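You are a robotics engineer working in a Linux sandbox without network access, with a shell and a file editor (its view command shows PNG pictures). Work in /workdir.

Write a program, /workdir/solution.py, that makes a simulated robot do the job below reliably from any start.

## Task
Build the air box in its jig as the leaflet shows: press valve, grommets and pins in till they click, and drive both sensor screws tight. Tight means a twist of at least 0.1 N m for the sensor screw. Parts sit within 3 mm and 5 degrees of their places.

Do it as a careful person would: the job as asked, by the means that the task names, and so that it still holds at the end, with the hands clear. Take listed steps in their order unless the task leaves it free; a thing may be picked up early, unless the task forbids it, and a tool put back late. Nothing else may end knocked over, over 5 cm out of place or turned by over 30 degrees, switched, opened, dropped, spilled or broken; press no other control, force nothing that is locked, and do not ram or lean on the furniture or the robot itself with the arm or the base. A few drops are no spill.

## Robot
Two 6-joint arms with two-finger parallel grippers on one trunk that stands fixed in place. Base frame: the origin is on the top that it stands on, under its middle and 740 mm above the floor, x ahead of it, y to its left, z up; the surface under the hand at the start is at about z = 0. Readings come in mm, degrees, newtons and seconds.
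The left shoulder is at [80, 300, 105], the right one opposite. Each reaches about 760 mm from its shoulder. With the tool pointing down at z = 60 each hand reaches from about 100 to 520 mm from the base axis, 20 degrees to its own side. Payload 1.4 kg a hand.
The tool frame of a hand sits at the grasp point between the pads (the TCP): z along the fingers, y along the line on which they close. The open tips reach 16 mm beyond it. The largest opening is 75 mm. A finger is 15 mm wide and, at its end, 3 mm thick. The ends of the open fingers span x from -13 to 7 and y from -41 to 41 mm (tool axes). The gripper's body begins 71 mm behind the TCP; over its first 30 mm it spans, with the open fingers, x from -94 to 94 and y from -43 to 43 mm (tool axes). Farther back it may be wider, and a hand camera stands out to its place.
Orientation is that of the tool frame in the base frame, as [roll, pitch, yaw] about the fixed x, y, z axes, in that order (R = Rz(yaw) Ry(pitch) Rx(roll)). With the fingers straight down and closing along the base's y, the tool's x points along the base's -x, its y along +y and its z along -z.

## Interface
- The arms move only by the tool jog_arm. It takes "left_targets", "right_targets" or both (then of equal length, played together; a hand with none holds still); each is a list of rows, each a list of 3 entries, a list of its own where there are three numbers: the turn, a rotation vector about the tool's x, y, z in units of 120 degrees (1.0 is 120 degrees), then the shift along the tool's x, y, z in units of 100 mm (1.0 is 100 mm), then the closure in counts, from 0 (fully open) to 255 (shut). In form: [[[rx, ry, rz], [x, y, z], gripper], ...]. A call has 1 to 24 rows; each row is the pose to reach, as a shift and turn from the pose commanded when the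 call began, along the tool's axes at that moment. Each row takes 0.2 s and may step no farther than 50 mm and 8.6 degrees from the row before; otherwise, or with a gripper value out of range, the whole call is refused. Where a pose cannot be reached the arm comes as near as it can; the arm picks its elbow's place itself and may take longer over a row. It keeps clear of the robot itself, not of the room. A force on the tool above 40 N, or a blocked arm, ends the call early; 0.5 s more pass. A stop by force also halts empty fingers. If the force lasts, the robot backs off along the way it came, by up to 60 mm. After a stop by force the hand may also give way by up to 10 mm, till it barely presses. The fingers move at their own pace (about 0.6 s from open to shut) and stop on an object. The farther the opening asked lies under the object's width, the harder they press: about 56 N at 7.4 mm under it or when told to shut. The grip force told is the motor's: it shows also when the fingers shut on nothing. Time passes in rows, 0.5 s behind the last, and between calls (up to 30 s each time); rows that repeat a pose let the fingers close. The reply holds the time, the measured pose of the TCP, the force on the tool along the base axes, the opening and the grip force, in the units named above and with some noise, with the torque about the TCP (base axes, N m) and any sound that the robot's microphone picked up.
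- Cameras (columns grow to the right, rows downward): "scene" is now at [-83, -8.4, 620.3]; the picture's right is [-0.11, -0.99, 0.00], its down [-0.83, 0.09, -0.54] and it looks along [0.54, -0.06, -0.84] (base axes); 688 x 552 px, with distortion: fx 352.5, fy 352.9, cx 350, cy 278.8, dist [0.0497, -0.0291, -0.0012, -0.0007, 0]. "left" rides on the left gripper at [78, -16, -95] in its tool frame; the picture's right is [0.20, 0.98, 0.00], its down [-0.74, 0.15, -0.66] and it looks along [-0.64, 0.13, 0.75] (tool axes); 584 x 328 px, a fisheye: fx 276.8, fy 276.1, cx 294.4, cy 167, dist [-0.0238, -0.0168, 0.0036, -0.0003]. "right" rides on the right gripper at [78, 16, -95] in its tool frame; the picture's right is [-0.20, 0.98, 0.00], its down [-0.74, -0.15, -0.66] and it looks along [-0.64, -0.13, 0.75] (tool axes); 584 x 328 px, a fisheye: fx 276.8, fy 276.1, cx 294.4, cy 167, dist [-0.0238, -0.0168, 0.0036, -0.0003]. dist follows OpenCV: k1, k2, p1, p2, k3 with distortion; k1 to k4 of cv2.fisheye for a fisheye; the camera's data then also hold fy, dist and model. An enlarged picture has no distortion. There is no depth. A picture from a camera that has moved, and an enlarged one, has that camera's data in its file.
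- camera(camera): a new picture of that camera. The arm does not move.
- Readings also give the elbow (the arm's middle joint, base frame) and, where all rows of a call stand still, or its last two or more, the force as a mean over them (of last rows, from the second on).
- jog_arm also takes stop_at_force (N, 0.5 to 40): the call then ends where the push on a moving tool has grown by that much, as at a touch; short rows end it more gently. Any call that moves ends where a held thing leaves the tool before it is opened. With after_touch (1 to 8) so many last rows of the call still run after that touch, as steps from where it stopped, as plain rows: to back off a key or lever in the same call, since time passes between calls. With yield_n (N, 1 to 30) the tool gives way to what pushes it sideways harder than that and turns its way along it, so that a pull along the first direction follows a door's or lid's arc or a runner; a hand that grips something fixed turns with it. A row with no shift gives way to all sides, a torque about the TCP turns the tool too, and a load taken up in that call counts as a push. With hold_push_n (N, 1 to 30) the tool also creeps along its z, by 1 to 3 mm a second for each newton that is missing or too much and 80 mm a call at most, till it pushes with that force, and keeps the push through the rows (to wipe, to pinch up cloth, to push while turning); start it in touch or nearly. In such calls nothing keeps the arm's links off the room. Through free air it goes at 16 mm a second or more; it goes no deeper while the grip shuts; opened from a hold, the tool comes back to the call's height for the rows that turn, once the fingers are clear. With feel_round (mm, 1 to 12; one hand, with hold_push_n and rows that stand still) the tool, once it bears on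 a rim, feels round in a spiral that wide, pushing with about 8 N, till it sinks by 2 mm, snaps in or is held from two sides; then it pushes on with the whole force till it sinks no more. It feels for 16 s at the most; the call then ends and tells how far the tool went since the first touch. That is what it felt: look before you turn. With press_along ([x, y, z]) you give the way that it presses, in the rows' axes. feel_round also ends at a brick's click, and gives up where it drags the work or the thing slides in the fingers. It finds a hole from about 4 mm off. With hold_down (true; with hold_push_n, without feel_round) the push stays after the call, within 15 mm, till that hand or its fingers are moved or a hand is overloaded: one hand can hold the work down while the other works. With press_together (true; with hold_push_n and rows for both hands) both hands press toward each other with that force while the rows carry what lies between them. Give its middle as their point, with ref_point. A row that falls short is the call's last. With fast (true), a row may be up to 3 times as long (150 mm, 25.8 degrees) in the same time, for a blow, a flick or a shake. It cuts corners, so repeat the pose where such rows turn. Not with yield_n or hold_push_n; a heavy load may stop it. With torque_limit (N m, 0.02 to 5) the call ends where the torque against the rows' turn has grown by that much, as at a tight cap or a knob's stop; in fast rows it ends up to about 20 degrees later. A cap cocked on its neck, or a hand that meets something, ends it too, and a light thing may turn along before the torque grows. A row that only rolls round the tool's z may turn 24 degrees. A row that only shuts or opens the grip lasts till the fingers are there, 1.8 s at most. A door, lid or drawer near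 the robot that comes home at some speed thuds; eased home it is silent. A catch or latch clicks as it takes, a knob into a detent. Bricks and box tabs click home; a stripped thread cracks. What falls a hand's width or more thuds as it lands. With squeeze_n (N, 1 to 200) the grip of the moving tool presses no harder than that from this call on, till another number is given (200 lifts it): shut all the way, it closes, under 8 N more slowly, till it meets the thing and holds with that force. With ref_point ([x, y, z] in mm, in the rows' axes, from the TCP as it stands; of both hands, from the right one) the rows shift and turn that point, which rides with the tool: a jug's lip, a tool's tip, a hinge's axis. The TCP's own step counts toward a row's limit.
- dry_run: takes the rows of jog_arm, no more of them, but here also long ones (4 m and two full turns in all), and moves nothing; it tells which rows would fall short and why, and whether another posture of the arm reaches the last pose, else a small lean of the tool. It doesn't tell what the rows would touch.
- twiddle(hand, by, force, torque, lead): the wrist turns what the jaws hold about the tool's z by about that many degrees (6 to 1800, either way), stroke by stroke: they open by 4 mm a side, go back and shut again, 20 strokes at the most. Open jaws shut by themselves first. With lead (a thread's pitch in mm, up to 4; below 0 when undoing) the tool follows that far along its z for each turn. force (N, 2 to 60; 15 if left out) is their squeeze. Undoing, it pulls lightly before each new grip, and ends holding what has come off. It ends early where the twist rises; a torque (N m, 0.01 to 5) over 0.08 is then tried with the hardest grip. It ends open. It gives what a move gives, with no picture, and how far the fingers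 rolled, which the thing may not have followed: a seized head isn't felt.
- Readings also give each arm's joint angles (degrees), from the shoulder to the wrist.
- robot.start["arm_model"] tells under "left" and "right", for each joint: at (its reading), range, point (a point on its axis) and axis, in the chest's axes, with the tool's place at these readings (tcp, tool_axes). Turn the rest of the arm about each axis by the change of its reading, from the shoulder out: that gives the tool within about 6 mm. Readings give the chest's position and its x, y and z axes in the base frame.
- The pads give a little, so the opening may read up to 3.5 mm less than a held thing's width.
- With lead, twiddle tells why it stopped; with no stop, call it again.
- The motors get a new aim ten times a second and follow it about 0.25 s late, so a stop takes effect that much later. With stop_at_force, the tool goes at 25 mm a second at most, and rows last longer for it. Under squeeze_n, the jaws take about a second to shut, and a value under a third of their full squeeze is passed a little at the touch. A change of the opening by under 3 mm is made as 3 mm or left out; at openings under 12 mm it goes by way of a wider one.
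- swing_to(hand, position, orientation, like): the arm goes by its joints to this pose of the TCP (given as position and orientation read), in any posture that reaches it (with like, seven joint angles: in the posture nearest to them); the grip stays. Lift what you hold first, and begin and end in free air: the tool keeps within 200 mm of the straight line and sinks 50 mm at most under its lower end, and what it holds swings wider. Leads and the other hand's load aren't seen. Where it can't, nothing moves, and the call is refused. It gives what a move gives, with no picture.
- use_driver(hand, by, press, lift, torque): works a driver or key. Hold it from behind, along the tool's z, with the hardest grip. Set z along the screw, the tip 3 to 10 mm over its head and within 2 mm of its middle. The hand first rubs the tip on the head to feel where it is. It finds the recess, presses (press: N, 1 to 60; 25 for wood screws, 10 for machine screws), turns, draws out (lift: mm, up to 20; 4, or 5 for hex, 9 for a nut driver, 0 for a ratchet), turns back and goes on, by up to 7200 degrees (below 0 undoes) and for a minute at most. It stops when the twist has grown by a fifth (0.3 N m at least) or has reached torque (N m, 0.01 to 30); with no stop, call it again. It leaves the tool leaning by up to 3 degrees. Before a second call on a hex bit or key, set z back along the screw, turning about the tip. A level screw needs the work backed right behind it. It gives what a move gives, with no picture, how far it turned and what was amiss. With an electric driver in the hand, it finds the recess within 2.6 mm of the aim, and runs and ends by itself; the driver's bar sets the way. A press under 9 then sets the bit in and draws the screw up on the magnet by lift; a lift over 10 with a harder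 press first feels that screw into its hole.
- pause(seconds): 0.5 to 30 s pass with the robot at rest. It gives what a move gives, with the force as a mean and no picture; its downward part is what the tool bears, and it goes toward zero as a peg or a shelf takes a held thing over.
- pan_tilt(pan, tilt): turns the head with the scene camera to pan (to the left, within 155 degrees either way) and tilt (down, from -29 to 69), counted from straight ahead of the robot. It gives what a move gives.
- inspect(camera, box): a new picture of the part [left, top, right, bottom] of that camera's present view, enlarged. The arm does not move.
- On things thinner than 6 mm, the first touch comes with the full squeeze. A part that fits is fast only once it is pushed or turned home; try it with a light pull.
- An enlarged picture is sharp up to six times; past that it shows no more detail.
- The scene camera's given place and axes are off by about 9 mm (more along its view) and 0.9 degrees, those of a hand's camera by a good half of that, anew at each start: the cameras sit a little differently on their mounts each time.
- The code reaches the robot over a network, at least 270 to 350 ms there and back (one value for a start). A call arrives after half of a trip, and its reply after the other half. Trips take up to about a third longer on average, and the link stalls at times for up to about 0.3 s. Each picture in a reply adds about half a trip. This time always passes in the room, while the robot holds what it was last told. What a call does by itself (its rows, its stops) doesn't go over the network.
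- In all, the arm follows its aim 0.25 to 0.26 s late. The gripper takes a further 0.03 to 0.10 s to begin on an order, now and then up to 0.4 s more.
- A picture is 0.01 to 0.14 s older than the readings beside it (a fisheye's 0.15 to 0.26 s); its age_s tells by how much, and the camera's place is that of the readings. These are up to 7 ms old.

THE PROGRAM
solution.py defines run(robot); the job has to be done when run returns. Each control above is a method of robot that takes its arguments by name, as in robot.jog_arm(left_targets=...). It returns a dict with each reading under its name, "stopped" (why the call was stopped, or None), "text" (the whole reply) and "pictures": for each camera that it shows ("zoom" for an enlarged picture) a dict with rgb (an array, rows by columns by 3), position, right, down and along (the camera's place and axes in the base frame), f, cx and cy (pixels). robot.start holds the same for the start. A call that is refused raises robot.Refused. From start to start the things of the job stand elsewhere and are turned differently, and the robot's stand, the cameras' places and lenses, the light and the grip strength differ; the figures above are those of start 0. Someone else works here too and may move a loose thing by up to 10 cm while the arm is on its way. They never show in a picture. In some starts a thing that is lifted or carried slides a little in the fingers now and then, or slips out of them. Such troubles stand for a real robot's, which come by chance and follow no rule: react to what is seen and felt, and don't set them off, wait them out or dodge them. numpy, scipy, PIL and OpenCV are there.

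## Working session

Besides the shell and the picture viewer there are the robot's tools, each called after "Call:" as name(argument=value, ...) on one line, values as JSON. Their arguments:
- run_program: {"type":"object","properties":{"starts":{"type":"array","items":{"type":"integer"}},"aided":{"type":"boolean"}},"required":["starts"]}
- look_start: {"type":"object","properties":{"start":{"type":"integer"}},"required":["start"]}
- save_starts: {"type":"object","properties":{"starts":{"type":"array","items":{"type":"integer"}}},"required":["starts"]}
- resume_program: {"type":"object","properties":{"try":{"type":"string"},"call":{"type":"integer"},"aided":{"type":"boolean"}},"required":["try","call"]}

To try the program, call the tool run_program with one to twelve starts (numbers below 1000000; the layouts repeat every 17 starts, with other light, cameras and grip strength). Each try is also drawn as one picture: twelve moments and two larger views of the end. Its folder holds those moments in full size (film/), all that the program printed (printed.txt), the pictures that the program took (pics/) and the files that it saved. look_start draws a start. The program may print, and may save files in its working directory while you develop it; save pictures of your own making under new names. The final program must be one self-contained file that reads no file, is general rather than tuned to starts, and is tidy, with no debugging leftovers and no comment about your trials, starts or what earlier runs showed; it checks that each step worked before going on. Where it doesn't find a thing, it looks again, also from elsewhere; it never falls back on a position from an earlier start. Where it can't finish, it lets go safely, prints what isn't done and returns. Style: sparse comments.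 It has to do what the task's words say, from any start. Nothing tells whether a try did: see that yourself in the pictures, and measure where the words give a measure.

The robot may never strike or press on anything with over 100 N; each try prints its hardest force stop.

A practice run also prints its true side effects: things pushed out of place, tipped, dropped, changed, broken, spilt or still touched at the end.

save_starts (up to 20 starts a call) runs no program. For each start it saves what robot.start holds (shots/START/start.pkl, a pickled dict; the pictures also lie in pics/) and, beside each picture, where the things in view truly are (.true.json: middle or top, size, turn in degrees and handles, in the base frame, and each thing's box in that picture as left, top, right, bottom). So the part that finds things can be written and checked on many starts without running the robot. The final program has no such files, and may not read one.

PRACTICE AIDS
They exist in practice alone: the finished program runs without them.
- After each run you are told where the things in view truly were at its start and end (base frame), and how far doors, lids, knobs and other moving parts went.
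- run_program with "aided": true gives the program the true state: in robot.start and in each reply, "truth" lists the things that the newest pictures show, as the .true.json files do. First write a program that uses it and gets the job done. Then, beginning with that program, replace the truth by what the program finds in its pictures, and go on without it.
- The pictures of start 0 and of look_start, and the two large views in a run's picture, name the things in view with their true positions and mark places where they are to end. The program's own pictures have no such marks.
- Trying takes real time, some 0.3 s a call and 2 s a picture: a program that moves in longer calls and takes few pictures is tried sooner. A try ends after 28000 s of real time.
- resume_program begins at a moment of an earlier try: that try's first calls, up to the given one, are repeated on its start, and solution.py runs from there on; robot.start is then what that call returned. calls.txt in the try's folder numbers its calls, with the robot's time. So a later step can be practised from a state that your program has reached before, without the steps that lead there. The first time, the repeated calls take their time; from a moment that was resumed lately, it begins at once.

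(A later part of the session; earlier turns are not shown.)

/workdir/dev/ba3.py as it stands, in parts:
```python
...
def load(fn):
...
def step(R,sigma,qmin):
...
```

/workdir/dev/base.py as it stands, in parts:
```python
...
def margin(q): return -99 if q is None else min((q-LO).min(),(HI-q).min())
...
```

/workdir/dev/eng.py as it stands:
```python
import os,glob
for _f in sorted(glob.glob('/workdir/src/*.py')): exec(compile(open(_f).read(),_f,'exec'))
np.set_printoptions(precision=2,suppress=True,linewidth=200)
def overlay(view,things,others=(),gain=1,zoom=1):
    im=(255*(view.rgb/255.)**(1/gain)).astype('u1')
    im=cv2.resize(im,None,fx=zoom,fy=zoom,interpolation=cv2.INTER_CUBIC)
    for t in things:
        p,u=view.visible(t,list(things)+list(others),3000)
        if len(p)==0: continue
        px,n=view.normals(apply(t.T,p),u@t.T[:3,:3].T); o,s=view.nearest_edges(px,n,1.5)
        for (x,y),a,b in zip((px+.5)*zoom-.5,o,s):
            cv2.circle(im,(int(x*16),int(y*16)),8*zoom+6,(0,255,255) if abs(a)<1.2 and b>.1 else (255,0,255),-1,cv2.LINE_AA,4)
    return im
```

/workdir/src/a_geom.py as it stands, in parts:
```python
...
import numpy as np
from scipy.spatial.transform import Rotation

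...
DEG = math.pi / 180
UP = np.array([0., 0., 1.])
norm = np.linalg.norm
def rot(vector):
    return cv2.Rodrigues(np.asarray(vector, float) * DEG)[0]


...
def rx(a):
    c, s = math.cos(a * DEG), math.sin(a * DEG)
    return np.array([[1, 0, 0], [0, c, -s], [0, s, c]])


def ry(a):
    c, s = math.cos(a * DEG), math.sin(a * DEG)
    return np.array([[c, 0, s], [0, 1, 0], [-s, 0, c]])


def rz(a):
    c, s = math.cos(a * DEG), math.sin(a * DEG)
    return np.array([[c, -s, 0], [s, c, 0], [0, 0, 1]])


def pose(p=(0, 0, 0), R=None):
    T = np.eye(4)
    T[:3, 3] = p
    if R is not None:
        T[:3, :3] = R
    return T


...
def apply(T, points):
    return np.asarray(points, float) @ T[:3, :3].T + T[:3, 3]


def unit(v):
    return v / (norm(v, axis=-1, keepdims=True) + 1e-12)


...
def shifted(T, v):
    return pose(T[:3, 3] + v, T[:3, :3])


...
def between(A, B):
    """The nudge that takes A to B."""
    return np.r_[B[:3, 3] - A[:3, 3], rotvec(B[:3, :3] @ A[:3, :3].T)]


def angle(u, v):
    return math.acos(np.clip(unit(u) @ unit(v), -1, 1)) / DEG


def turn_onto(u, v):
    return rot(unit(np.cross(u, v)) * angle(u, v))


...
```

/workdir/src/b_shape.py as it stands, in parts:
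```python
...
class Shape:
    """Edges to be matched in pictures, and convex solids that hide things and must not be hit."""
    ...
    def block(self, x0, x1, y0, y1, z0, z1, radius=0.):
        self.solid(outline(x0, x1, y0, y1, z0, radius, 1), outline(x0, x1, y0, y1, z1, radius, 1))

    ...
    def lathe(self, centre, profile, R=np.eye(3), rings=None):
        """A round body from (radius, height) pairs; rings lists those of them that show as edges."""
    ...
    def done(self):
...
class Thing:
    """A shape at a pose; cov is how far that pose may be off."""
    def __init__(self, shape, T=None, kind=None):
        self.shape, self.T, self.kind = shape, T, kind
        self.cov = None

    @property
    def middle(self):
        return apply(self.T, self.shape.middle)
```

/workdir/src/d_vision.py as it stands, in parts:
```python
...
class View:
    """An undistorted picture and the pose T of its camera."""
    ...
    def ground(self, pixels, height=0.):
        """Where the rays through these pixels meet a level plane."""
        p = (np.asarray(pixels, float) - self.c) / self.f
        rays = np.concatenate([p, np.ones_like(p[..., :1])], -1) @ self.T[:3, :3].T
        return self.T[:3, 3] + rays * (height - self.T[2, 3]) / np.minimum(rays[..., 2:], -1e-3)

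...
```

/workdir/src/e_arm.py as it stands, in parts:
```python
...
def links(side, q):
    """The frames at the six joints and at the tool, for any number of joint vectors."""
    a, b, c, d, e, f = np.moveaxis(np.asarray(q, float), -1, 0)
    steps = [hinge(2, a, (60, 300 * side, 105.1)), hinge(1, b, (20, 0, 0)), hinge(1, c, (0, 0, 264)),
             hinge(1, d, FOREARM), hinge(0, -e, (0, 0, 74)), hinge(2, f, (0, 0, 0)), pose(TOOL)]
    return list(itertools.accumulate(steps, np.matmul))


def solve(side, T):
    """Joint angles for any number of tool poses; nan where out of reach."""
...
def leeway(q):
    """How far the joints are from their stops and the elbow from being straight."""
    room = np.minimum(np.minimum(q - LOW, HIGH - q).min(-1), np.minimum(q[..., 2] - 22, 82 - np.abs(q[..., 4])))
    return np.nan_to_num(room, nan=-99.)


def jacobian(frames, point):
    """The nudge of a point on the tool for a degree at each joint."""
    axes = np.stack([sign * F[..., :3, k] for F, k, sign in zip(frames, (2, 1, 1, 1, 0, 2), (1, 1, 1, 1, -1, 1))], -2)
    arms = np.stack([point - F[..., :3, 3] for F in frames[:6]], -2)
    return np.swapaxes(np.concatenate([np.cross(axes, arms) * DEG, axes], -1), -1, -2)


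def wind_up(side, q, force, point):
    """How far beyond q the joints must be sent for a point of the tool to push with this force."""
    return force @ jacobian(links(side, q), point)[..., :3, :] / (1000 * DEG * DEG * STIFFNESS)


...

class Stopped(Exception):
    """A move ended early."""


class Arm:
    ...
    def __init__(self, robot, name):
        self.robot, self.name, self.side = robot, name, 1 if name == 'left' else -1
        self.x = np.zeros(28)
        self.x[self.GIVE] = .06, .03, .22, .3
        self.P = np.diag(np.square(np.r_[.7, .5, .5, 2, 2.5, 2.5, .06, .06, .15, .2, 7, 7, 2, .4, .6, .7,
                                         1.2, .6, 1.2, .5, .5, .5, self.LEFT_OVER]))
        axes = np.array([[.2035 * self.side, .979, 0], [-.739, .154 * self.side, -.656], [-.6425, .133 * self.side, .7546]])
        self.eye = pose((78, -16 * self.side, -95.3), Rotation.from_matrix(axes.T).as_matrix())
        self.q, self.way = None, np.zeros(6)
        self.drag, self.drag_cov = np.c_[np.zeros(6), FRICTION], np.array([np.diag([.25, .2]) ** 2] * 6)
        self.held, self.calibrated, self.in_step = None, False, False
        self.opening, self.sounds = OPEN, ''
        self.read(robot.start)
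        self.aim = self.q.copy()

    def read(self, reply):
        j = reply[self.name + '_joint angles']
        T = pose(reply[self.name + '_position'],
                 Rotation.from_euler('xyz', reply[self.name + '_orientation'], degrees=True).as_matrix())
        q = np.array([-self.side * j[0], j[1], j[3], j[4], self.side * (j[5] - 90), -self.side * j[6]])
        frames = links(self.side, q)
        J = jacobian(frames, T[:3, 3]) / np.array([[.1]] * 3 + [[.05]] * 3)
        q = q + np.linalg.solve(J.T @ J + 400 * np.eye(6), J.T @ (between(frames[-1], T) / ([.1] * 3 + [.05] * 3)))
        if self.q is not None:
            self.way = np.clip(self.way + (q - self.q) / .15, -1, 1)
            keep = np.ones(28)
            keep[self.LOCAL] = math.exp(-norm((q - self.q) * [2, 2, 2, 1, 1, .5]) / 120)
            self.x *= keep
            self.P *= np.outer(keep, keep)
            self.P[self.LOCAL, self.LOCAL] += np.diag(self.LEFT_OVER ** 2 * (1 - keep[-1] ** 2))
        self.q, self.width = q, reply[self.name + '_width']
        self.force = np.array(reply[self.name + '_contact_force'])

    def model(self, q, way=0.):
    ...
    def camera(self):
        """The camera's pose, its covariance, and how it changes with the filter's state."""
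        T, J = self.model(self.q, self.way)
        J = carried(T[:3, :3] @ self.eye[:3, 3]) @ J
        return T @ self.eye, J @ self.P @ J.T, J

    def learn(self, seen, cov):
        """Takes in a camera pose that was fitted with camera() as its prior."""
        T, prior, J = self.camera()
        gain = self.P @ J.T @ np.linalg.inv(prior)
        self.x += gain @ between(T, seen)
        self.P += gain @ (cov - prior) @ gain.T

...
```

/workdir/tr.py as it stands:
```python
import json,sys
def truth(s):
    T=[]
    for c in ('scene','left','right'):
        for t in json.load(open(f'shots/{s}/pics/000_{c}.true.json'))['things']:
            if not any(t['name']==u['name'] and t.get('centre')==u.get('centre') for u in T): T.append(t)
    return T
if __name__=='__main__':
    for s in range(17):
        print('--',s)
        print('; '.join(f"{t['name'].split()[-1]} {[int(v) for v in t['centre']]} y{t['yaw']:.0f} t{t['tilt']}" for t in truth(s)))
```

```bash
cd /workdir; python tr.py | sed 's/ t0//g' | cut -c1-900 | head -40; python - <<'E'
import json
from tr import truth
for s in (0,3):
  for t in truth(s):
    if t['name'].split()[-1] not in ('housing','filter','cover','sensor','valve','grommet','pin','screw'): print(s,{k:v for k,v in t.items() if k!='box'})
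E
```

```text
-- 0
housing [482, 195, 35] y-90; filter [528, -109, 29] y-89; cover [487, -422, 39] y-98; sensor [190, -193, 24] y-86; valve [319, -26, 21] y-154; grommet [475, -13, 11] y75 t180; grommet [89, 7, 11] y-38; grommet [109, 159, 11] y82; pin [279, 29, 20] y41 t90; pin [230, 165, 8] y93 t90; pin [329, 382, 8] y110 t90; pin [370, 110, 8] y27 t90; screw [460, -265, 4] y12 t78; screwdriver [296, -455, 66] y-87 t84; notebook [700, 400, 7] y-81; leaflet [742, -65, 133] y-93
-- 1
housing [482, 195, 35] y-90; filter [514, -132, 29] y68; cover [454, -428, 39] y79; sensor [330, -126, 36] y-165; valve [276, 373, 9] y174; grommet [359, 419, 11] y132; grommet [210, -49, 11] y166; grommet [160, 245, 11] y89; pin [216, 281, 8] y-131 t90; pin [181, 125, 8] y-150 t90; pin [391, 365, 8] y-14 t90; pin [266, -12, 20] y132 t90; screw [301, -262, 4] y-98 t78; screw [208, -161, 4] y46 t78; screwdriver [296, -455, 66] y-87 t84; notebook [700, 400, 7] y-81
-- 2
housing [482, 95, 35] y-90; filter [515, -200, 29] y173; cover [495, -563, 39] y176; sensor [255, -156, 36] y83; valve [351, -34, 9] y-47; grommet [85, 87, 11] y-66; grommet [85, -2, 11] y173; grommet [118, -54, 11] y-170; pin [164, -137, 8] y-137 t90; pin [228, 25, 8] y67 t90; pin [222, -58, 8] y67 t90; pin [326, -192, 20] y152 t90; screw [380, -196, 16] y-28 t77; screw [189, -327, 4] y-174 t78; screwdriver [296, -555, 66] y-87 t84; notebook [700, 300, 7] y-81
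-- 3
housing [458, 609, 35] y89; filter [517, 338, 29] y-2; cover [454, -1, 39] y-94; sensor [179, 213, 24] y157; valve [381, 277, 21] y-65; grommet [252, 752, 11] y124; grommet [189, 635, 11] y139; grommet [120, 442, 11] y22; pin [183, 724, 8] y-14 t90; pin [193, 687, 8] y35 t90; pin [213, 334, 8] y-169 t90; pin [295, 321, 20] y-145 t90; screw [168, 50, 4] y-116 t78; screw [204, 162, 4] y132 t78; screwdriver [296, -55, 66] y-87 t84; leaflet [737, 324, 133] y-93
-- 4
housing [482, -5, 35] y-90; filter [521, -332, 29] y114; cover [526, -672, 39] y87; sensor [189, -457, 24] y150; valve [361, -138, 9] y144; grommet [323, -297, 23] y156; grommet [374, -37, 13] y-148 t66; grommet [105, -1, 11] y124; pin [369, -89, 8] y-47 t90; pin [224, -86, 8] y56 t90; pin [212, -145, 8] y-23 t90; pin [268, 132, 8] y-146 t90; screw [323, -415, 16] y-72 t77; screw [200, -395, 4] y164 t78; notebook [700, 200, 7] y-81; leaflet [739, -237, 133] y-92
-- 5
housing [480, 544, 35] y-90; filter [541, 113, 29] y108; cover [527, -119, 39] y-172; sensor [169, 89, 24] y133; valve [375, 191, 21] y-66; grommet [340, 253, 23] y173; grommet [80, 608, 11] y133; grommet [211, 220, 11] y60; pin [176, 565, 8] y136 t90; pin [307, 680, 8] y-158 t90; pin [284, 237, 20] y-11 t90; screw [372, 142, 16] y-169 t77; screw [390, 6, 4] y-75 t78; screwdriver [296, -155, 66] y-87 t84; filter [730, -350, 65] y-102; leaflet [755, 194, 133] y-89
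-- 6
housing [477, 511, 35] y-92; filter [524, 181, 29] y-92; cover [494, -76, 39] y-86; sensor [183, 84, 24] y-63; valve [177, 172, 9] y107; grommet [384, 696, 11] y-136; grommet [274, 373, 11] y-168; grommet [100, 486, 11] y79; pin [192, 306, 8] y-5 t90; pin [266, 197, 20] y-14 t90; pin [208, 354, 8] y-107 t90; screw [371, -37, 4] y15 t78; screw [309, 124, 16] y-56 t77; screwdriver [296, -155, 66] y-87 t84; leaflet [706, 214, 133] y-90; filter [730, -350, 65] y-102
-- 7
housing [452, 248, 35] y94; filter [518, -160, 29] y-89; cover [505, -455, 39] y-91; sensor [133, -25, 11] y81 t61; valve [577, 119, 9] y-88; grommet [150, 75, 11] y132; grommet [156, 219, 11] y159; grommet [185, -10, 11] y-174; pin [298, -42, 20] y-52 t90; pin [225, 132, 8] y-90 t90; pin [319, -114, 20] y167 t90; pin [517, 19, 8] y87 t90; screw [304, -151, 16] y-30 t77; screw [174, -195, 4] y-154 t78; screwdriver [296, -455, 66] y-87 t84; notebook [700, 400, 7] y-81
-- 8
housing [482, 345, 35] y-90; filter [521, -4, 29] y-89; cover [567, -276, 39] y-88; sensor [404, 136, 36] y158; grommet [270, 155, 23] y27; grommet [303, 90, 23] y-115; grommet [338, 224, 14] y-78 t78; pin [230, 379, 8] y71 t90; pin [366, 348, 8] y-51 t90; pin [270, 492, 8] y-105 t90; pin [366, 495, 8] y95 t90; screw [305, -13, 16] y178 t77; screw [314, -130, 4] y-79 t78; screwdriver [296, -304, 66] y-92 t84; leaflet [733, 118, 133] y-96; pot [780, -280, 49] y-90
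-- 9
housing [432, 145, 35] y-90; filter [486, -272, 29] y104; cover [437, -510, 39] y168; sensor [265, -173, 36] y124; valve [237, -41, 21] y-110; grommet [329, 334, 11] y8; grommet [476, -117, 11] y174; grommet [70, 133, 11] y-34; pin [304, -73, 20] y176 t90; pin [143, 1, 8] y9 t90; pin [470, -19, 8] y-175 t90; pin [342, -22, 20] y-17 t90; screw [272, -109, 16] y44 t77; screw [180, -234, 4] y-110 t78; screwdriver [246, -505, 66] y-87 t84; notebook [650, 350, 7] y-81
-- 10
housing [464, 220, 35] y-92; filter [527, -58, 29] y-180; cover [506, -460, 39] y-165; sensor [299, -159, 36] y6; valve [288, -91, 21] y94; grommet [321, 409, 11] y59; grommet [379, -2, 23] y-74; grommet [226, 58, 11] y172; pin [223, 344, 8] y-147 t90; pin [222, 220, 8] y-18 t90; pin [200, 257, 8] y96 t90; pin [274, 334, 8] y-16 t90; screw [111, -7, 4] y100 t78; screw [431, -288, 4] y133 t78; screwdriver [296, -455, 66] y-87 t84; notebook [700, 400, 7] y-81
-- 11
housing [432, 145, 35] y-90; filter [511, -119, 29] y-84; cover [496, -452, 39] y7; sensor [151, -475, 24] y47; valve [301, -101, 21] y71; grommet [118, -8, 11] y-62; grommet [265, 346, 11] y38; grommet [147, 107, 11] y-143; pin [242, -53, 20] y-149 t90; pin [163, 227, 8] y70 t90; pin [343, -76, 20] y-110 t90; pin [234, 285, 8] y148 t90; screw [422, -254, 4] y-134 t78; screw [310, -215, 16] y-70 t77; screwdriver [246, -505, 66] y-87 t84; notebook [650, 350, 7] y-81
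-- 12
housing [447, 120, 35] y-91; filter [518, -220, 29] y-6; cover [502, -550, 39] y-84; sensor [140, -458, 24] y85; valve [320, -144, 21] y31; grommet [216, 173, 11] y-100; grommet [183, -136, 11] y-141; grommet [608, -64, 11] y-78; pin [197, 240, 8] y179 t90; pin [304, -96, 20] y-98 t90; pin [464, -75, 8] y127 t90; pin [172, 93, 8] y41 t90; screw [353, -206, 16] y153 t77; screw [220, -354, 4] y37 t78; screwdriver [296, -555, 66] y-87 t84; notebook [700, 300, 7] y-81
-- 13
housing [482, 195, 35] y-90; filter [517, -162, 29] y82; cover [526, -473, 39] y-169; sensor [165, -127, 24] y-71; valve [388, 261, 9] y-101 t180; grommet [151, 185, 11] y99; grommet [163, -44, 11] y39; grommet [332, -169, 23] y-129; pin [255, 373, 8] y-13 t90; pin [335, -36, 20] y-48 t90; pin [203, 119, 8] y93 t90; pin [257, 8, 20] y-144 t90; screw [248, -234, 16] y68 t77; screw [419, -323, 4] y-136 t78; screwdriver [296, -455, 66] y-87 t84; notebook [700, 400, 7] y-81
-- 14
housing [482, 195, 35] y-90; filter [513, -154, 29] y-93; cover [499, -482, 39] y-32; sensor [119, -136, 24] y166; valve [302, -154, 21] y-66; grommet [203, 141, 11] y-168; grommet [382, -28, 23] y28; pin [259, 74, 8] y130 t90; pin [334, 69, 8] y-103 t90; pin [167, 229, 8] y84 t90; pin [371, -150, 20] y25 t90; screw [297, -21, 16] y123 t77; screw [163, -33, 4] y-77 t78; screwdriver [296, -455, 66] y-87 t84; notebook [700, 400, 7] y-81; leaflet [704, -75, 133] y-89
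-- 15
housing [482, 195, 35] y-90; filter [509, -117, 29] y-71; cover [470, -415, 39] y44; sensor [360, -169, 36] y-13; valve [202, 333, 9] y-150; grommet [339, 426, 11] y155; grommet [299, -4, 23] y43; grommet [209, -29, 11] y-52; pin [219, 21, 8] y118 t90; pin [357, -112, 20] y-43 t90; pin [174, 143, 8] y112 t90; pin [324, 358, 8] y11 t90; screw [294, -139, 16] y15 t77; screw [175, -250, 4] y143 t78; screwdriver [296, -455, 66] y-87 t84; notebook [700, 400, 7] y-81
-- 16
housing [461, 115, 35] y-89; filter [551, -144, 29] y-84; cover [493, -443, 39] y114; sensor [420, -211, 36] y-88; valve [199, 53, 9] y-11 t180; grommet [56, 109, 11] y52; grommet [126, -147, 11] y5; grommet [168, 233, 11] y-28; pin [438, -70, 8] y111 t90; pin [299, -31, 8] y163 t90; pin [290, -208, 20] y161 t90; pin [287, -125, 20] y178 t90; screw [209, -389, 4] y137 t78; screw [156, -255, 4] y160 t78; screwdriver [296, -555, 66] y-87 t84; notebook [700, 300, 7] y-81
0 {'name': 'stubby screwdriver', 'centre': [296.0, -455.0, 66.0], 'size': [95.0, 36.0, 33.0], 'yaw': -87.0, 'tilt': 84, 'foot_top_z': [17.0, 115.0], 'handles': [[295.0, -451.0, 92.0]]}
0 {'name': 'notebook', 'centre': [700.0, 400.0, 7.0], 'size': [155.0, 210.0, 13.0], 'yaw': -81.0, 'tilt': 0, 'foot_top_z': [0.0, 13.0]}
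0 {'name': 'leaflet', 'centre': [742.0, -65.0, 133.0], 'size': [420.0, 193.0, 265.0], 'yaw': -93.0, 'tilt': 0, 'foot_top_z': [0.0, 265.0]}
3 {'name': 'stubby screwdriver', 'centre': [296.0, -55.0, 66.0], 'size': [95.0, 36.0, 33.0], 'yaw': -87.0, 'tilt': 84, 'foot_top_z': [17.0, 115.0], 'handles': [[295.0, -51.0, 92.0]]}
3 {'name': 'leaflet', 'centre': [737.0, 324.0, 133.0], 'size': [420.0, 193.0, 265.0], 'yaw': -93.0, 'tilt': 0, 'foot_top_z': [0.0, 265.0]}
```

```bash
cd /workdir; cat > src/f_plan.py <<'E'


# ---------------------------------------------------------------- grips

TIP = np.array([[6.5, 0, 15.5], [-4, 0, 15.5], [-7.5, 0, 12]])
PAD = np.array([1., 0, 8])
HEADS = {'valve': (11, 10, 2), 'grommet': (14.5, 10, 2), 'pin': (8, 13, 2.5), 'screw': (5.4, 4.1, -4)}
SLACK = {'screw': 9, 'housing': 16, 'filter': 16, 'cover': 16}


class Grips:
    """Tool poses in a part's frame with their widths and costs, and the turns that leave the part the same."""

    def __init__(self, grips, turns=(0,)):
        self.poses, self.widths, self.costs = map(np.array, zip(*grips))
        self.turns = np.array([pose(R=rz(a)) for a in turns])


def head_grips(radius, height, floor):
    """Grips across a round head from all angles, with the tips clear of the table and of the seat."""
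    grips = []
    for lean in np.arange(-175, 181, 5):
        R = ry(180 + lean)
        tool = np.array([0, 0, height / 2]) - R @ PAD
        tips = tool + TIP @ R.T
        side = np.sign(R[0, 2])
        tool[0] -= side * max(0, (side * tips[:, 0]).max() - radius + min(2, .15 * radius))
        tool[2] += max(0, floor - tips[:, 2].min()) * (abs(lean) < 70)
        tool[2] -= max(0, tips[:, 2].max() - height + 2) * (abs(lean) > 110)
        grips.append((pose(tool, R), 2 * radius, 0.))
    return Grips(grips, np.arange(0, 360, 15))


def side_grips(centre, width, turn, floor, most, cost=0., depths=(0,)):
    """Grips that close level across a place, leaning by up to most either way, with the tips above floor."""
    grips = []
    for flip, lean, depth in itertools.product((0, 180), np.arange(-most, most + 1, 7.5), depths):
        R = rz(turn + flip) @ ry(180 + lean)
        tool = centre - R @ (PAD - depth * UP)
        tool[2] += max(0, floor - (tool + TIP @ R.T)[:, 2].min())
        grips.append((pose(tool, R), width, cost - .1 * depth))
    return grips


GRIPS = {kind: head_grips(*head) for kind, head in HEADS.items()}
GRIPS['housing'] = Grips(
    [g for a in (-1, 1) for g in side_grips(np.array([0, 65.8 * a, 60]), 3.6, 0, 57, 30)
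     + side_grips(np.array([96.5 * a, 0, 60]), 3.2, 90, 57, 30, 3)] + side_grips(np.array([0, 83, 26]), 38, 90, 10, 7.5, 4))
GRIPS['filter'] = Grips(side_grips(np.array([0, 0, 46]), 12, 0, 41, 30)
                        + side_grips(np.array([0, 0, 46]), 50, 90, 41, 37.5, 1), (0, 180))
GRIPS['cover'] = Grips(side_grips(np.array([-6, 0, 50]), 36, 0, 42, 37.5) + side_grips(np.array([54, 0, 65]), 44, 90, 59, 37.5, 1.5))
GRIPS['sensor'] = Grips(side_grips(np.array([0, 0, 14]), 23.2, 90, 7, 90, 0, (0, -5))
                        + side_grips(np.array([0, -6.2, 14]), 34.5, 0, 7, 90, 1, (0, -5)))


def opening_for(kind, width):
    return np.minimum(width + SLACK.get(kind, 12), OPEN)


def resting(kind, R):
    """A part turned by R, standing on a level plane with its middle over the origin."""
    shape = SHAPES[kind]
    return pose(np.r_[-(R @ shape.middle)[:2], -(shape.corners @ R[2]).min()], R)


def stable_turns(shape, centre):
    faces = np.unique(ConvexHull(shape.corners).equations.round(3), axis=0)
    feet = centre - faces[:, :3] * (faces @ np.r_[centre, 1])[:, None]
    downs = faces[(feet @ faces[:, :3].T + faces[:, 3]).max(1) < .2, :3]
    return [turn_onto(down + [1e-6, 0, 0], -UP) for down in downs]


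RESTS = {kind: [resting(kind, R) for R in turns] for kind, turns in dict(
    housing=[rz(0)], filter=[rz(0)], cover=[rz(0)], sensor=stable_turns(SHAPES['sensor'], np.array([0, -1, 7.])),
    valve=map(ry, (0, 180, 90, 64)), grommet=map(ry, (0, 180, 90, 66)), pin=map(ry, (90, 180)),
    screw=map(ry, (78, 180))).items()}

# ---------------------------------------------------------------- room to move

MARGINS, GAPS = (1, 4, 10, 25), np.array([0, 2, 5, 40])
CORNER, CELLS = np.array([-400, -1100]), np.array([1400, 2200])


def hand_outline():
    """Points on the shut hand and wrist as x, y, z, the finger that carries them and their class of margin."""
    points = []
    for z in np.r_[15.5, 12:-13:-4, -20:-61:-8]:
        back, front, thick = (np.interp(-z, -FINGER[:, 0], FINGER[:, k]) for k in (1, 2, 3))
        points += [(x, side * y, z, side, int(z < -15)) for x in np.linspace(back, front, 2 + (z > 15) + 2 * (z < -15))
                   for y in (0, thick) for side in (-1, 1)]
    points += [(x, y, z, 0, 2) for x in np.linspace(-94, 12, 6) for y in np.linspace(-43, 43, 5) for z in (-66, -95)]
    points += [(x, y, z, 0, 2) for x, z in ((35, -85), (55, -85), (78, -90), (95, -88), (106, -108), (95, -128))
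               for y in (-34, -11, 11, 34)]
    points += [(30 * math.cos(t) - 44, 30 * math.sin(t), z, 0, 2) for t in np.arange(8) * math.pi / 4
               for z in (-115, -140, -165)]
    return np.array(points)


HAND = hand_outline()


def relief(thing):
    """The heights of a thing on the grid of cells, as its first cell and a patch."""
    corners = apply(thing.T, thing.shape.corners)
    first = np.floor(corners[:, :2].min(0)).astype(int) - 1
    patch = np.zeros(np.ceil(corners[:, :2].max(0)).astype(int) + 2 - first, np.float32)
    for planes, ball in zip(thing.shape.planes, thing.shape.balls):
        normals = planes[:, :3] @ thing.T[:3, :3].T
        ends, rise = planes[:, 3] + normals @ thing.T[:3, 3] + .3, np.where(np.abs(normals[:, 2]) < 1e-5, 1e-5, normals[:, 2])
        centre = apply(thing.T, ball[:3])[:2] - first
        (x0, y0), (x1, y1) = np.maximum(centre - ball[3] - 1, 0).astype(int), np.minimum(centre + ball[3] + 2, patch.shape).astype(int)
        x, y = np.ogrid[x0 + first[0]:x1 + first[0], y0 + first[1]:y1 + first[1]]
        z = ((ends - normals[:, 0] * x[..., None]) - normals[:, 1] * y[..., None]) / rise
        top, bottom = z[..., rise > 0].min(-1), z[..., rise < 0].max(-1)
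        patch[x0:x1, y0:y1] = np.maximum(patch[x0:x1, y0:y1], np.where(top >= bottom, top - .3, 0))
    return first - CORNER, patch


class Ground:
    """How high things stand on the bench, widened by each of the margins."""

    def __init__(self, things, unknown):
        self.heights = unknown.copy()
        for thing in things:
            if thing.relief is None or norm(between(thing.relief[0], thing.T)) > .3:
                thing.relief = thing.T, *relief(thing)
            _, (x, y), patch = thing.relief
            if min(x, y) >= 0 and np.all(np.add((x, y), patch.shape) <= CELLS):
                area = self.heights[x:x + patch.shape[0], y:y + patch.shape[1]]
                np.maximum(area, patch, out=area)
        self.maps = np.array([cv2.dilate(self.heights, np.ones((2 * m + 1,) * 2)) for m in MARGINS])

    def height(self, points, margin=0):
        x, y = np.moveaxis(np.clip(np.round(points[..., :2]).astype(int) - CORNER, 0, CELLS - 1), -1, 0)
        return self.maps[margin, x, y]

    def clearance(self, side, q, opening, load=None, wide=False):
        """How far the arm at each of these true joint angles is from touching the bench or itself."""
        frames = links(side, q)
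        tool = frames[-1]
        hand = HAND[:, :3] + np.multiply.outer(np.outer(np.broadcast_to(opening, len(q)) / 2, HAND[:, 3]), (0, 1, 0))
        classes = HAND[:, 4].astype(int)
        if load is not None:
            hand = np.concatenate([hand, np.broadcast_to(load, (len(q), *load.shape))], 1)
            classes = np.r_[classes, np.zeros(len(load), int)]
        points = hand @ tool[:, :3, :3].transpose(0, 2, 1) + tool[:, None, :3, 3]
        gaps = points[..., 2] - self.height(points, 3 if wide else classes) - GAPS[classes]
        shoulder, elbow, wrist, knuckle = (frames[k][:, None, :3, 3] for k in (1, 2, 3, 4))
        limbs = np.concatenate([elbow, (elbow + wrist) / 2, wrist, knuckle], 1)
        out = np.minimum(gaps.min(1), (limbs[..., 2] - self.height(limbs, 3) - GAPS[3]).min(1))
        points = points[:, hand[0, :, 2] > -130][:, ::2]
        for a, b in ((shoulder, elbow), (elbow, wrist)):
            t = np.clip(np.sum((points - a) * (b - a), -1) / np.sum((b - a) ** 2, -1), 0, 1)
            out = np.minimum(out, norm(points - a - t[..., None] * (b - a), axis=-1).min(1) - 50)
        return out


def climb(side, q, heights):
    """Postures above q, leaning outward and drawn in as far as the wrist needs."""
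    T, (out, axis) = links(side, q)[-1], rz(q[0]).T[:2]
    changes = sorted(itertools.product(range(0, 70, 2), (0, 15, 30, 60, 90)), key=lambda c: c[0] + c[1])
    poses = np.array([pose(T[:3, 3] - pull * out, rot(-lean * axis) @ T[:3, :3]) for lean, pull in changes])
    postures = [q]
    for height in heights:
        options = solve(side, poses + np.outer([0, 0, height, 0], [0, 0, 0, 1]))
        options = options[leeway(options) > min(5, leeway(q) - .1)]
        postures.append(options[0] if len(options) else postures[-1])
    return postures


def resample(corners, step):
    """Joint angles along a chain of postures, about a step of the hand apart, and the way gone at each."""
    corners = np.array(corners)
    way = np.r_[0, np.cumsum(1e-6 + norm(np.diff(corners, axis=0) * (7, 7, 6, 5, 5, 4.5), axis=1))]
    at = step(way[-1]) if callable(step) else np.linspace(0, way[-1], int(way[-1] / step) + 2)
    return np.array([np.interp(at, way, c) for c in corners.T]).T, at


def route(side, start, goal, ground, opening, load):
    """A chain of postures that stays well clear of everything once it has left its ends, or None."""
    heights = (15, 30, 50, 75, 105, 140, 180, 230)
    up, down = climb(side, start, heights), climb(side, goal, heights)
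    ends = np.minimum(ground.clearance(side, np.array([start, goal]), opening, load), 0) - .5
    middle = np.array([0, -5, 85, 65, 0, 0.])
    chains = [up[:a + 1] + down[b::-1] for a in range(len(up)) for b in range(len(down))]
    chains += [up[:a + 1] + [np.r_[start[0], middle[1:]], np.r_[goal[0], middle[1:]]] + down[a::-1] for a in (3, 5, 8)]
    for chain in sorted(chains, key=lambda c: resample(c, 1e3)[1][-1]):
        path, _ = resample(chain, 14)
        tips = links(side, path)[-1][:, :3, 3]
        aside = np.minimum(*(norm((tips - end) * (1, 1, .05), axis=1) for end in tips[[0, -1]]))
        wide = ground.clearance(side, path, opening, load, True)
        if np.all((wide > np.minimum(18, .3 * aside)) | (aside < 40)) and np.all(
                ground.clearance(side, path, opening, load) >= ends.min() + np.minimum(.4 * aside, 15)):
            return chain


def grip_costs(arm, kind, T, ground, push=0., lift=30.):
    """What each grip, in each of the part's turns, costs with the part at T; inf where it can't be had."""
    grips = GRIPS[kind]
    tools = T @ grips.turns[None] @ grips.poses[:, None]
    costs = np.full(tools.shape[:2], np.inf)
    k, s = np.nonzero((tools[..., 2, 2] < -.1) & (np.abs(tools[..., 2, 1]) < .45))
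    tools = tools[k, s]
    q, above = solve(arm.side, tools), solve(arm.side, tools + np.outer([0, 0, lift, 0], [0, 0, 0, 1]))
    room = np.minimum(leeway(q - arm.offsets), leeway(above - arm.offsets) + 2)
    if push:
        q0 = np.nan_to_num(q)
        room = np.minimum(room, leeway(q - arm.offsets + wind_up(arm.side, q0, -push * UP, tools[:, :3, 3])) + 2)
    keep = room > 3
    if keep.any():
        k, s, q, room, tools = (x[keep] for x in (k, s, q, room, tools))
        gap = ground.clearance(arm.side, q, opening_for(kind, grips.widths[k]))
        lean = np.arccos(np.clip(-tools[:, 2, 2], -1, 1)) / DEG
        costs[k, s] = np.where(gap < 0, np.inf, grips.costs[k] / 2 + (lean / 35) ** 2 + 40 * tools[:, 2, 1] ** 2
                               + 8 / room + .5 / (.3 + np.abs(gap)))
    return costs


def cheapest_way(arms, kind, start, goals, stops, ground):
    """The legs (arm, grip, where to) that bring a part to one of its goals, by way of stops if need be.

    A goal is (pose, push, lift); a stop is (pose at which it is let go, pose in which it comes to rest).
    """
    def costs(T, *how):
        return np.concatenate([grip_costs(arm, kind, T, ground, *how).min(1) + arm.handicap for arm in arms])

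    leave, enter = [costs(start)], [np.inf]
    finish = np.array([costs(*goal) for goal in goals])
    best = [(0., [])]
    for extra in ([], stops):
        for release, rest in extra:
            enter.append(costs(release))
            leave.append(costs(rest) if np.isfinite(enter[-1]).any() else enter[-1])
            best.append((np.inf, []))
        for _ in range(3 * bool(extra)):
            reached = np.array([total + c for (total, _), c in zip(best, leave)])
            for n in range(1, len(best)):
                i, k = np.unravel_index(np.argmin(reached + enter[n]), reached.shape)
                if reached[i, k] + enter[n][k] + 6 < best[n][0]:
                    best[n] = reached[i, k] + enter[n][k] + 6, best[i][1] + [(k, extra[n - 1][0])]
        totals = np.array([total + c for (total, _), c in zip(best, leave)])[:, None] + finish
        i, g, k = np.unravel_index(np.argmin(totals), totals.shape)
        if totals[i, g, k] < 12 or extra is stops:
            break
    if not np.isfinite(totals[i, g, k]):
        return None
    count = len(GRIPS[kind].poses)
    return totals[i, g, k], [(arms[k // count], k % count, T) for k, T in best[i][1] + [(k, goals[g][0])]]
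E
python - <<'E'
import re
p='/workdir/src/a_geom.py'; s=open(p).read()
s=s.replace("from scipy.spatial.transform import Rotation","from scipy.spatial import ConvexHull\nfrom scipy.spatial.transform import Rotation"); open(p,'w').write(s)
p='/workdir/src/b_shape.py'; s=open(p).read()
s=s.replace("        self.cov = None\n\n    @property\n    def middle","        self.cov = self.relief = None\n\n    @property\n    def middle"); open(p,'w').write(s)
E
cat > dev/lay.py <<'E'
import sys; sys.path[:0]=['/workdir/dev','/workdir']
from eng import *
import json,pickle
NAMES={'compact housing':'housing','panel filter':'filter','compact cover':'cover','plug-in sensor':'sensor','drain valve':'valve','mount grommet':'grommet','locking pin':'pin','sensor screw':'screw','stubby screwdriver':'driver'}
SHIFT={0:(0,0),1:(0,0),2:(0,-100),3:(0,400),4:(0,-200),5:(0,300),6:(0,300),7:(0,0),8:(0,150),9:(-50,-50),10:(0,0),11:(-50,-50),12:(0,-100),13:(0,0),14:(0,0),15:(0,0),16:(0,-100)}
def truth(s):
    T=[]
    for c in ('scene','left','right'):
        for t in json.load(open(f'/workdir/shots/{s}/pics/000_{c}.true.json'))['things']:
            if not any(t['name']==u['name'] and t.get('centre')==u.get('centre') for u in T): T.append(t)
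    return T
def from_truth(t):
    k=NAMES.get(t['name'])
    if not k: return None
    sh=SHAPES[k]
    R=rz(t['yaw'])@ry(t['tilt'])
    if k=='driver': R=rz(t['yaw'])@ry(-t['tilt'])@ry(90)
    if k=='sensor' and t['tilt']>5: R=rz(t['yaw'])@rx(t['tilt'])
    return Thing(sh,pose(np.array(t['centre'])-R@sh.middle,R),k)
def plates(s):
    dx,dy=SHIFT[s%17]
    return [Thing(SHAPES[k],pose((x+dx,y+dy,0),rz(-90)),k) for k,x,y in (('jig',335,-100),('rack',295,205),('stand',295,-390))]+[Thing(SHAPES['pole'],pose(),'pole')]
E
python - <<'E'
import sys; sys.path.insert(0,'/workdir/dev')
from lay import *
for k in RESTS: print(k,[(T[2,:3].round(2).tolist(),round(T[2,3],1)) for T in RESTS[k]])
print({k:len(g.poses) for k,g in GRIPS.items()},len(HAND))
E
```

```text
housing [([0.0, 0.0, 1.0], np.float64(-0.0))]
filter [([0.0, 0.0, 1.0], np.float64(-0.0))]
cover [([0.0, 0.0, 1.0], np.float64(-0.0))]
sensor [([0.73, 0.0, 0.68], np.float64(21.2)), ([0.72, 0.0, -0.69], np.float64(23.4)), ([0.71, 0.0, -0.71], np.float64(23.5)), ([0.6, -0.5, -0.63], np.float64(25.0)), ([0.57, -0.57, -0.6], np.float64(24.7)), ([0.56, -0.57, -0.6], np.float64(24.7)), ([0.48, 0.88, 0.0], np.float64(23.6)), ([0.29, 0.85, 0.45], np.float64(17.7)), ([-0.0, 0.88, 0.47], np.float64(16.5)), ([-0.0, 0.0, 1.0], np.float64(23.7)), ([-0.0, 0.0, -1.0], np.float64(23.7)), ([-0.0, -1.0, 0.0], np.float64(11.0)), ([-0.51, -0.51, -0.69], np.float64(25.8)), ([-0.62, 0.0, -0.78], np.float64(24.5)), ([-0.65, 0.0, 0.76], np.float64(22.6))]
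valve [([-0.0, 0.0, 1.0], np.float64(8.0)), ([-0.0, 0.0, -1.0], np.float64(10.0)), ([-1.0, 0.0, 0.0], np.float64(11.0)), ([-0.9, 0.0, 0.44], np.float64(9.9))]
grommet [([-0.0, 0.0, 1.0], np.float64(11.0)), ([-0.0, 0.0, -1.0], np.float64(11.5)), ([-1.0, 0.0, 0.0], np.float64(14.5)), ([-0.91, 0.0, 0.41], np.float64(13.2))]
pin [([-1.0, 0.0, 0.0], np.float64(8.0)), ([-0.0, 0.0, -1.0], np.float64(13.0))]
screw [([-0.98, 0.0, 0.21], np.float64(5.5)), ([-0.0, 0.0, -1.0], np.float64(4.1))]
{'valve': 72, 'grommet': 72, 'pin': 72, 'screw': 72, 'housing': 78, 'filter': 40, 'cover': 44, 'sensor': 200} 272
```

```bash
cd /workdir; cat >> src/f_plan.py <<'E'


def free_spots(ground, mat, radius, arms, keep_off, most=7):
    """Bare places on the mat where the arms work well, spread out, the roomiest first."""
    step = 4
    free = (mat[::step, ::step] & (ground.maps[1, ::step, ::step] < 1)).astype(np.uint8)
    room = step * cv2.distanceTransform(free, cv2.DIST_L2, 5)
    tall = step * cv2.distanceTransform((ground.maps[1, ::step, ::step] < 30).astype(np.uint8), cv2.DIST_L2, 5)
    cells = np.argwhere(room > radius + 14)
    spots, room, tall = cells * step + CORNER, room[tuple(cells.T)], tall[tuple(cells.T)]
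    reach = np.array([norm(spots - (60, 300 * arm.side), axis=1) for arm in arms])
    merit = np.minimum(room - radius, 50) + .5 * np.minimum(tall, 120) + .6 * np.minimum(norm(spots - keep_off, axis=1), 230)
    chosen = []
    for zone in itertools.islice(itertools.cycle([reach.max(0)] + list(reach)), most):
        value = merit - np.maximum(np.abs(zone - 290) - 50, 0)
        if len(value) and value.max() > 0:
            chosen.append(spots[value.argmax()])
            merit = merit - 3 * np.maximum(90 - norm(spots - chosen[-1], axis=1), 0)
    return chosen


def stops_for(kind, spots):
    """Where a part may be set down on its way, as (pose when let go, pose at rest)."""
    yaws = range(0, 360, 45)
    if kind in ('valve', 'grommet'):
        poses = [(ry(0), ry(0))] + [(rz(yaw) @ ry(tilt), rz(yaw) @ ry(90)) for yaw in yaws for tilt in (90, 102)]
    elif kind in HEADS:
        poses = [(rz(yaw) @ RESTS[kind][0][:3, :3],) * 2 for yaw in yaws]
    else:
        poses = [(rz(yaw) @ R,) * 2 for yaw in yaws for R in [rx(0), rx(-90)][:1 + (kind == 'sensor')]]
    return [tuple(shifted(resting(kind, R), (*spot, 0)) for R in pair) for spot in spots for pair in poses]
E
cat > dev/p1.py <<'E'
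from lay import *
import time
class A:
    def __init__(s,side): s.side=side; s.offsets=np.zeros(6); s.handicap=0; s.name='LR'[side<0]
arms=[A(1),A(-1)]
def base(side):
    s=Shape(20); s.lathe((60,300*side,0),[(52,0),(52,140)]); return Thing(s.done(),pose(),'base')
SEATS=[('housing','jig',(0,0,12),0,25),('valve','housing',(*BOSS,12),30,20)]+[('grommet','housing',(*e,55),30,23) for e in EARS]+[('filter','housing',(0,0,23.5),0,52),('cover','housing',(0,0,63),0,24)]+[('pin','cover',(*l,13),30,26) for l in LUGS]+[('sensor','cover',(*SOCKET,65),15,32)]+[('screw','cover',(*h,78.9),0,14) for h in SCREW_HOLES]
def show(legs,kind):
    out=[]
    for a,k,T in legs:
        G=GRIPS[kind].poses[k]
        out.append(f"{a.name}{k}:{angle(G[:3,2],-UP):.0f}"+(f"@{T[:2,3].round().astype(int).tolist()}t{angle(T[:3,2],UP):.0f}" if T[2,3]<30 and (a,k) != legs[-1][:2] else ''))
    return ' '.join(out)
for s in map(int,sys.argv[1:]):
    t0=time.time()
    things=plates(s)+[base(1),base(-1)]+[x for x in map(from_truth,truth(s)) if x]
    unknown=np.zeros(CELLS,np.float32)
    for t in truth(s):
        if t['name'] not in NAMES:
            b=Shape(50); b.block(-t['size'][0]/2,t['size'][0]/2,-t['size'][1]/2,t['size'][1]/2,0,t['foot_top_z'][1]); things.append(Thing(b.done(),pose((*t['centre'][:2],0),rz(t['yaw'])),'x'))
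    mat=np.zeros(CELLS,bool); dx,dy=SHIFT[s]; mat[420:1000,1100-700+dy:1100+500+dy]=True
    one=lambda k:[t for t in things if t.kind==k][0]
    jig=one('jig'); out=[]
    for t in things:
        p=apply(inv(jig.T),t.middle)
        if t.kind in GRIPS and abs(p[0])<160 and abs(p[1])<100:
            g=Ground([o for o in things if o is not t],unknown)
            sp=free_spots(g,mat,t.shape.radius,arms,jig.T[:2,3])
            r=cheapest_way(arms,t.kind,t.T,[(a,0,30) for a,b in stops_for(t.kind,sp) if norm(between(a,b)[3:])<1],[],g)
            if r is None: out.append(f'!!clear {t.kind}'); continue
            t.T=r[1][-1][2]
    used=set()
    for kind,host,at,push,lift in SEATS:
        c=[t for t in things if t.kind==kind and id(t) not in used]
        if not c: continue
        t=c[0]; used.add(id(t)); g=Ground([o for o in things if o is not t],unknown)
        goal=one(host).T@pose(at)
        r=cheapest_way(arms,kind,t.T,[(goal,push,lift)],stops_for(kind,free_spots(g,mat,t.shape.radius,arms,jig.T[:2,3])),g)
        if r is None:
            out.append(f'!!{kind}({[int(np.isfinite(grip_costs(a,kind,T,g,*h)).sum()) for T,h in ((t.T,()),(goal,(push,lift))) for a in arms]})')
        else: out.append(f'{kind[:3]} {r[0]:.0f} '+show(r[1],kind))
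        t.T=goal
    print(s,f'{time.time()-t0:.0f}s',' | '.join(out),flush=True)
E
cd dev; python p1.py 0 3 7
```

```text
0 4s hou 1 L2:15 | val 1 R34:5 | gro 13 L63:140@[260, 432]t102 L23:60 | gro 1 R34:5 | gro 1 R36:5 | fil 2 R20:23 | cov 2 R15:8 | pin 6 L49:70 | !!pin([0, 0, 60, 50]) | pin 4 L24:55 | pin 12 L16:95@[89, 95]t90 R44:45 | sen 2 R18:23 | scr 11 R19:80@[89, 92]t78 L27:40
3 4s hou 1 L38:15 | val 1 L34:5 | gro 1 L32:15 | gro 1 L33:10 | gro 1 L34:5 | fil 2 L11:15 | cov 4 L2:23 | pin 6 L49:70 | !!pin([11, 0, 123, 0]) | !!pin([0, 0, 218, 46]) | pin 12 R17:90@[368, -238]t90 R24:55 | sen 1 L20:15 | !!screw([16, 11, 0, 0]) | scr 10 L50:75@[75, 540]t78 L27:40
7 4s hou 4 L36:30 | val 2 L30:25 | gro 1 L33:10 | gro 1 R31:20 | gro 1 R34:5 | fil 2 R21:15 | cov 3 R24:23 | pin 4 R24:55 | !!pin([0, 0, 60, 50]) | pin 4 R45:50 | pin 13 L19:80@[191, 19]t90 R44:45 | sen 12 R39:53@[98, -547]t0 R18:23 | scr 10 R20:75@[89, 92]t78 L27:40 | !!screw([0, 0, 16, 92])
```

```bash
cd /workdir
python - <<'E'
p='/workdir/src/e_arm.py'; s=open(p).read()
old=s[s.index("        axes = np.array([[.2035"):s.index("        self.q, self.way = None")]
s=s.replace(old,"""        self.lens = robot.start['pictures'][name]
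        self.eye = self.given_eye = inv(tool_pose(robot.start, name)) @ camera_pose(self.lens)
""")
old=s[s.index("    def read(self, reply):"):s.index("        if self.q is not None:\n")]
s=s.replace(old,'''    def read(self, reply):
        j = reply[self.name + '_joint angles']
        self.track(np.array([-self.side * j[0], j[1], j[3], j[4], self.side * (j[5] - 90), -self.side * j[6]]),
                   tool_pose(reply, self.name))
        self.width, self.force = reply[self.name + '_width'], np.array(reply[self.name + '_contact_force'])

    def track(self, q, T):
        """Takes the joint readings q, made finer by the tool's pose as read."""
        frames = links(self.side, q)
        J = jacobian(frames, T[:3, 3]) / np.array([[.1]] * 3 + [[.05]] * 3)
        q = q + np.linalg.solve(J.T @ J + 400 * np.eye(6), J.T @ (between(frames[-1], T) / ([.1] * 3 + [.05] * 3)))
''')
s=s.replace("""        self.q, self.width = q, reply[self.name + '_width']
        self.force = np.array(reply[self.name + '_contact_force'])
""","        self.q = q\n")
s=s.replace('''class Stopped(Exception):
    """A move ended early."""
''','''def tool_pose(reply, name):
    return pose(reply[name + '_position'], Rotation.from_euler('xyz', reply[name + '_orientation'], degrees=True).as_matrix())


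def camera_pose(picture):
    axes = np.column_stack([picture['right'], picture['down'], picture['along']])
    return pose(picture['position'], Rotation.from_matrix(axes).as_matrix())


class Setback(Exception):
    """A step failed in a way that a new look may mend."""


class Stopped(Setback):
    """A move ended early."""
''')
s=s.replace('''    def learn(self, seen, cov):''','''    def picture(self, centre, radius=math.inf):
        """A view from the hand's camera that takes in a ball, or as much round its middle as there is."""
        p, size = apply(inv(self.camera()[0]), centre), np.array(self.lens['rgb'].shape[1::-1])
        half = np.clip(self.lens['f'] * radius / norm(p), size[0] / 12, size[1] / 2)
        middle = (self.lens['cx'], self.lens['cy']) + self.lens['f'] * angle(p, UP) * DEG * unit(p[:2])
        middle = np.clip(middle, np.maximum(half, (size[0] / 2 - 250 + half, 0)), size - np.maximum(half, (size[0] / 2 - 250 + half, 0)))
        zoom = self.robot.inspect(camera=self.name, box=np.r_[middle - half, middle + half].tolist())['pictures']['zoom']
        T = camera_pose(zoom) @ inv(self.given_eye)
        if norm(between(links(self.side, self.q)[-1], T)) > .4:
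            self.track(solve(self.side, T), T)
        T, cov, _ = self.camera()
        view = View(zoom, T)
        view.cov = cov
        return view

    def learn(self, seen, cov):''')
open(p,'w').write(s)
E
python - <<'E'
import pickle,numpy as np,sys
sys.path.insert(0,'/workdir/dev')
from eng import *
for s in (0,1,2,3,7):
    st=pickle.load(open(f'/workdir/shots/{s}/start.pkl','rb'))
    for n in ('left','right'):
        p=st['pictures'][n]; E=inv(tool_pose(st,n))@camera_pose(p); print(s,n,E[:3,3],E[:3,2].round(3),p['f'],p['cx'],p['cy'])
print(st['text'])
E
```

```text
0 left [ 78.02 -15.86 -95.33] [-0.64  0.13  0.76] 276.8 294.4 167.0
0 right [ 78.98  16.26 -95.19] [-0.64 -0.13  0.76] 276.8 294.4 167.0
1 left [ 77.73 -16.   -95.38] [-0.64  0.13  0.76] 276.8 294.4 167.0
1 right [ 78.99  16.3  -95.52] [-0.64 -0.13  0.76] 276.8 294.4 167.0
2 left [ 75.07 -15.7  -91.68] [-0.64  0.13  0.75] 276.8 294.4 167.0
2 right [ 77.95  15.23 -95.33] [-0.64 -0.13  0.75] 276.8 294.4 167.0
3 left [ 77.75 -15.73 -95.13] [-0.64  0.13  0.75] 276.8 294.4 167.0
3 right [ 79.15  16.56 -95.45] [-0.64 -0.13  0.76] 276.8 294.4 167.0
7 left [ 77.65 -16.26 -95.28] [-0.64  0.13  0.76] 276.8 294.4 167.0
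7 right [ 78.06  17.67 -95.44] [-0.64 -0.13  0.76] 276.8 294.4 167.0
time_s: 0.0
left_position: [397.1, 293.5, 117.5]
left_orientation: [-179.2, -0.3, -179.8]
left_contact_force: [0.2, 0.0, 0.3]
left_moment: [0.0, 0.01, -0.04]
left_width: 75.0
left_gripper_force: 0.0
left_joint angles: [0.6, 24.7, 0.0, 76.1, 79.4, 89.2, 0.8]
left_elbow: [189.9, 299.1, 345.0]
right_position: [397.7, -294.6, 125.1]
right_orientation: [179.3, -0.7, 179.7]
right_contact_force: [-0.3, -0.8, -0.4]
right_moment: [0.01, 0.03, 0.01]
right_width: 75.0
right_gripper_force: 0.1
right_joint angles: [0.5, 25.4, 0.0, 73.6, 81.7, 89.2, 0.8]
right_elbow: [193.2, -299.1, 344.1]
chest position: [-0.2, -0.1, 105.2]
chest axes: [[1.0, 0.0, 0.0], [0.0, 1.0, 0.0], [0.0, 0.0, 1.0]]
head pan, tilt: [3.2, 59.3]
```

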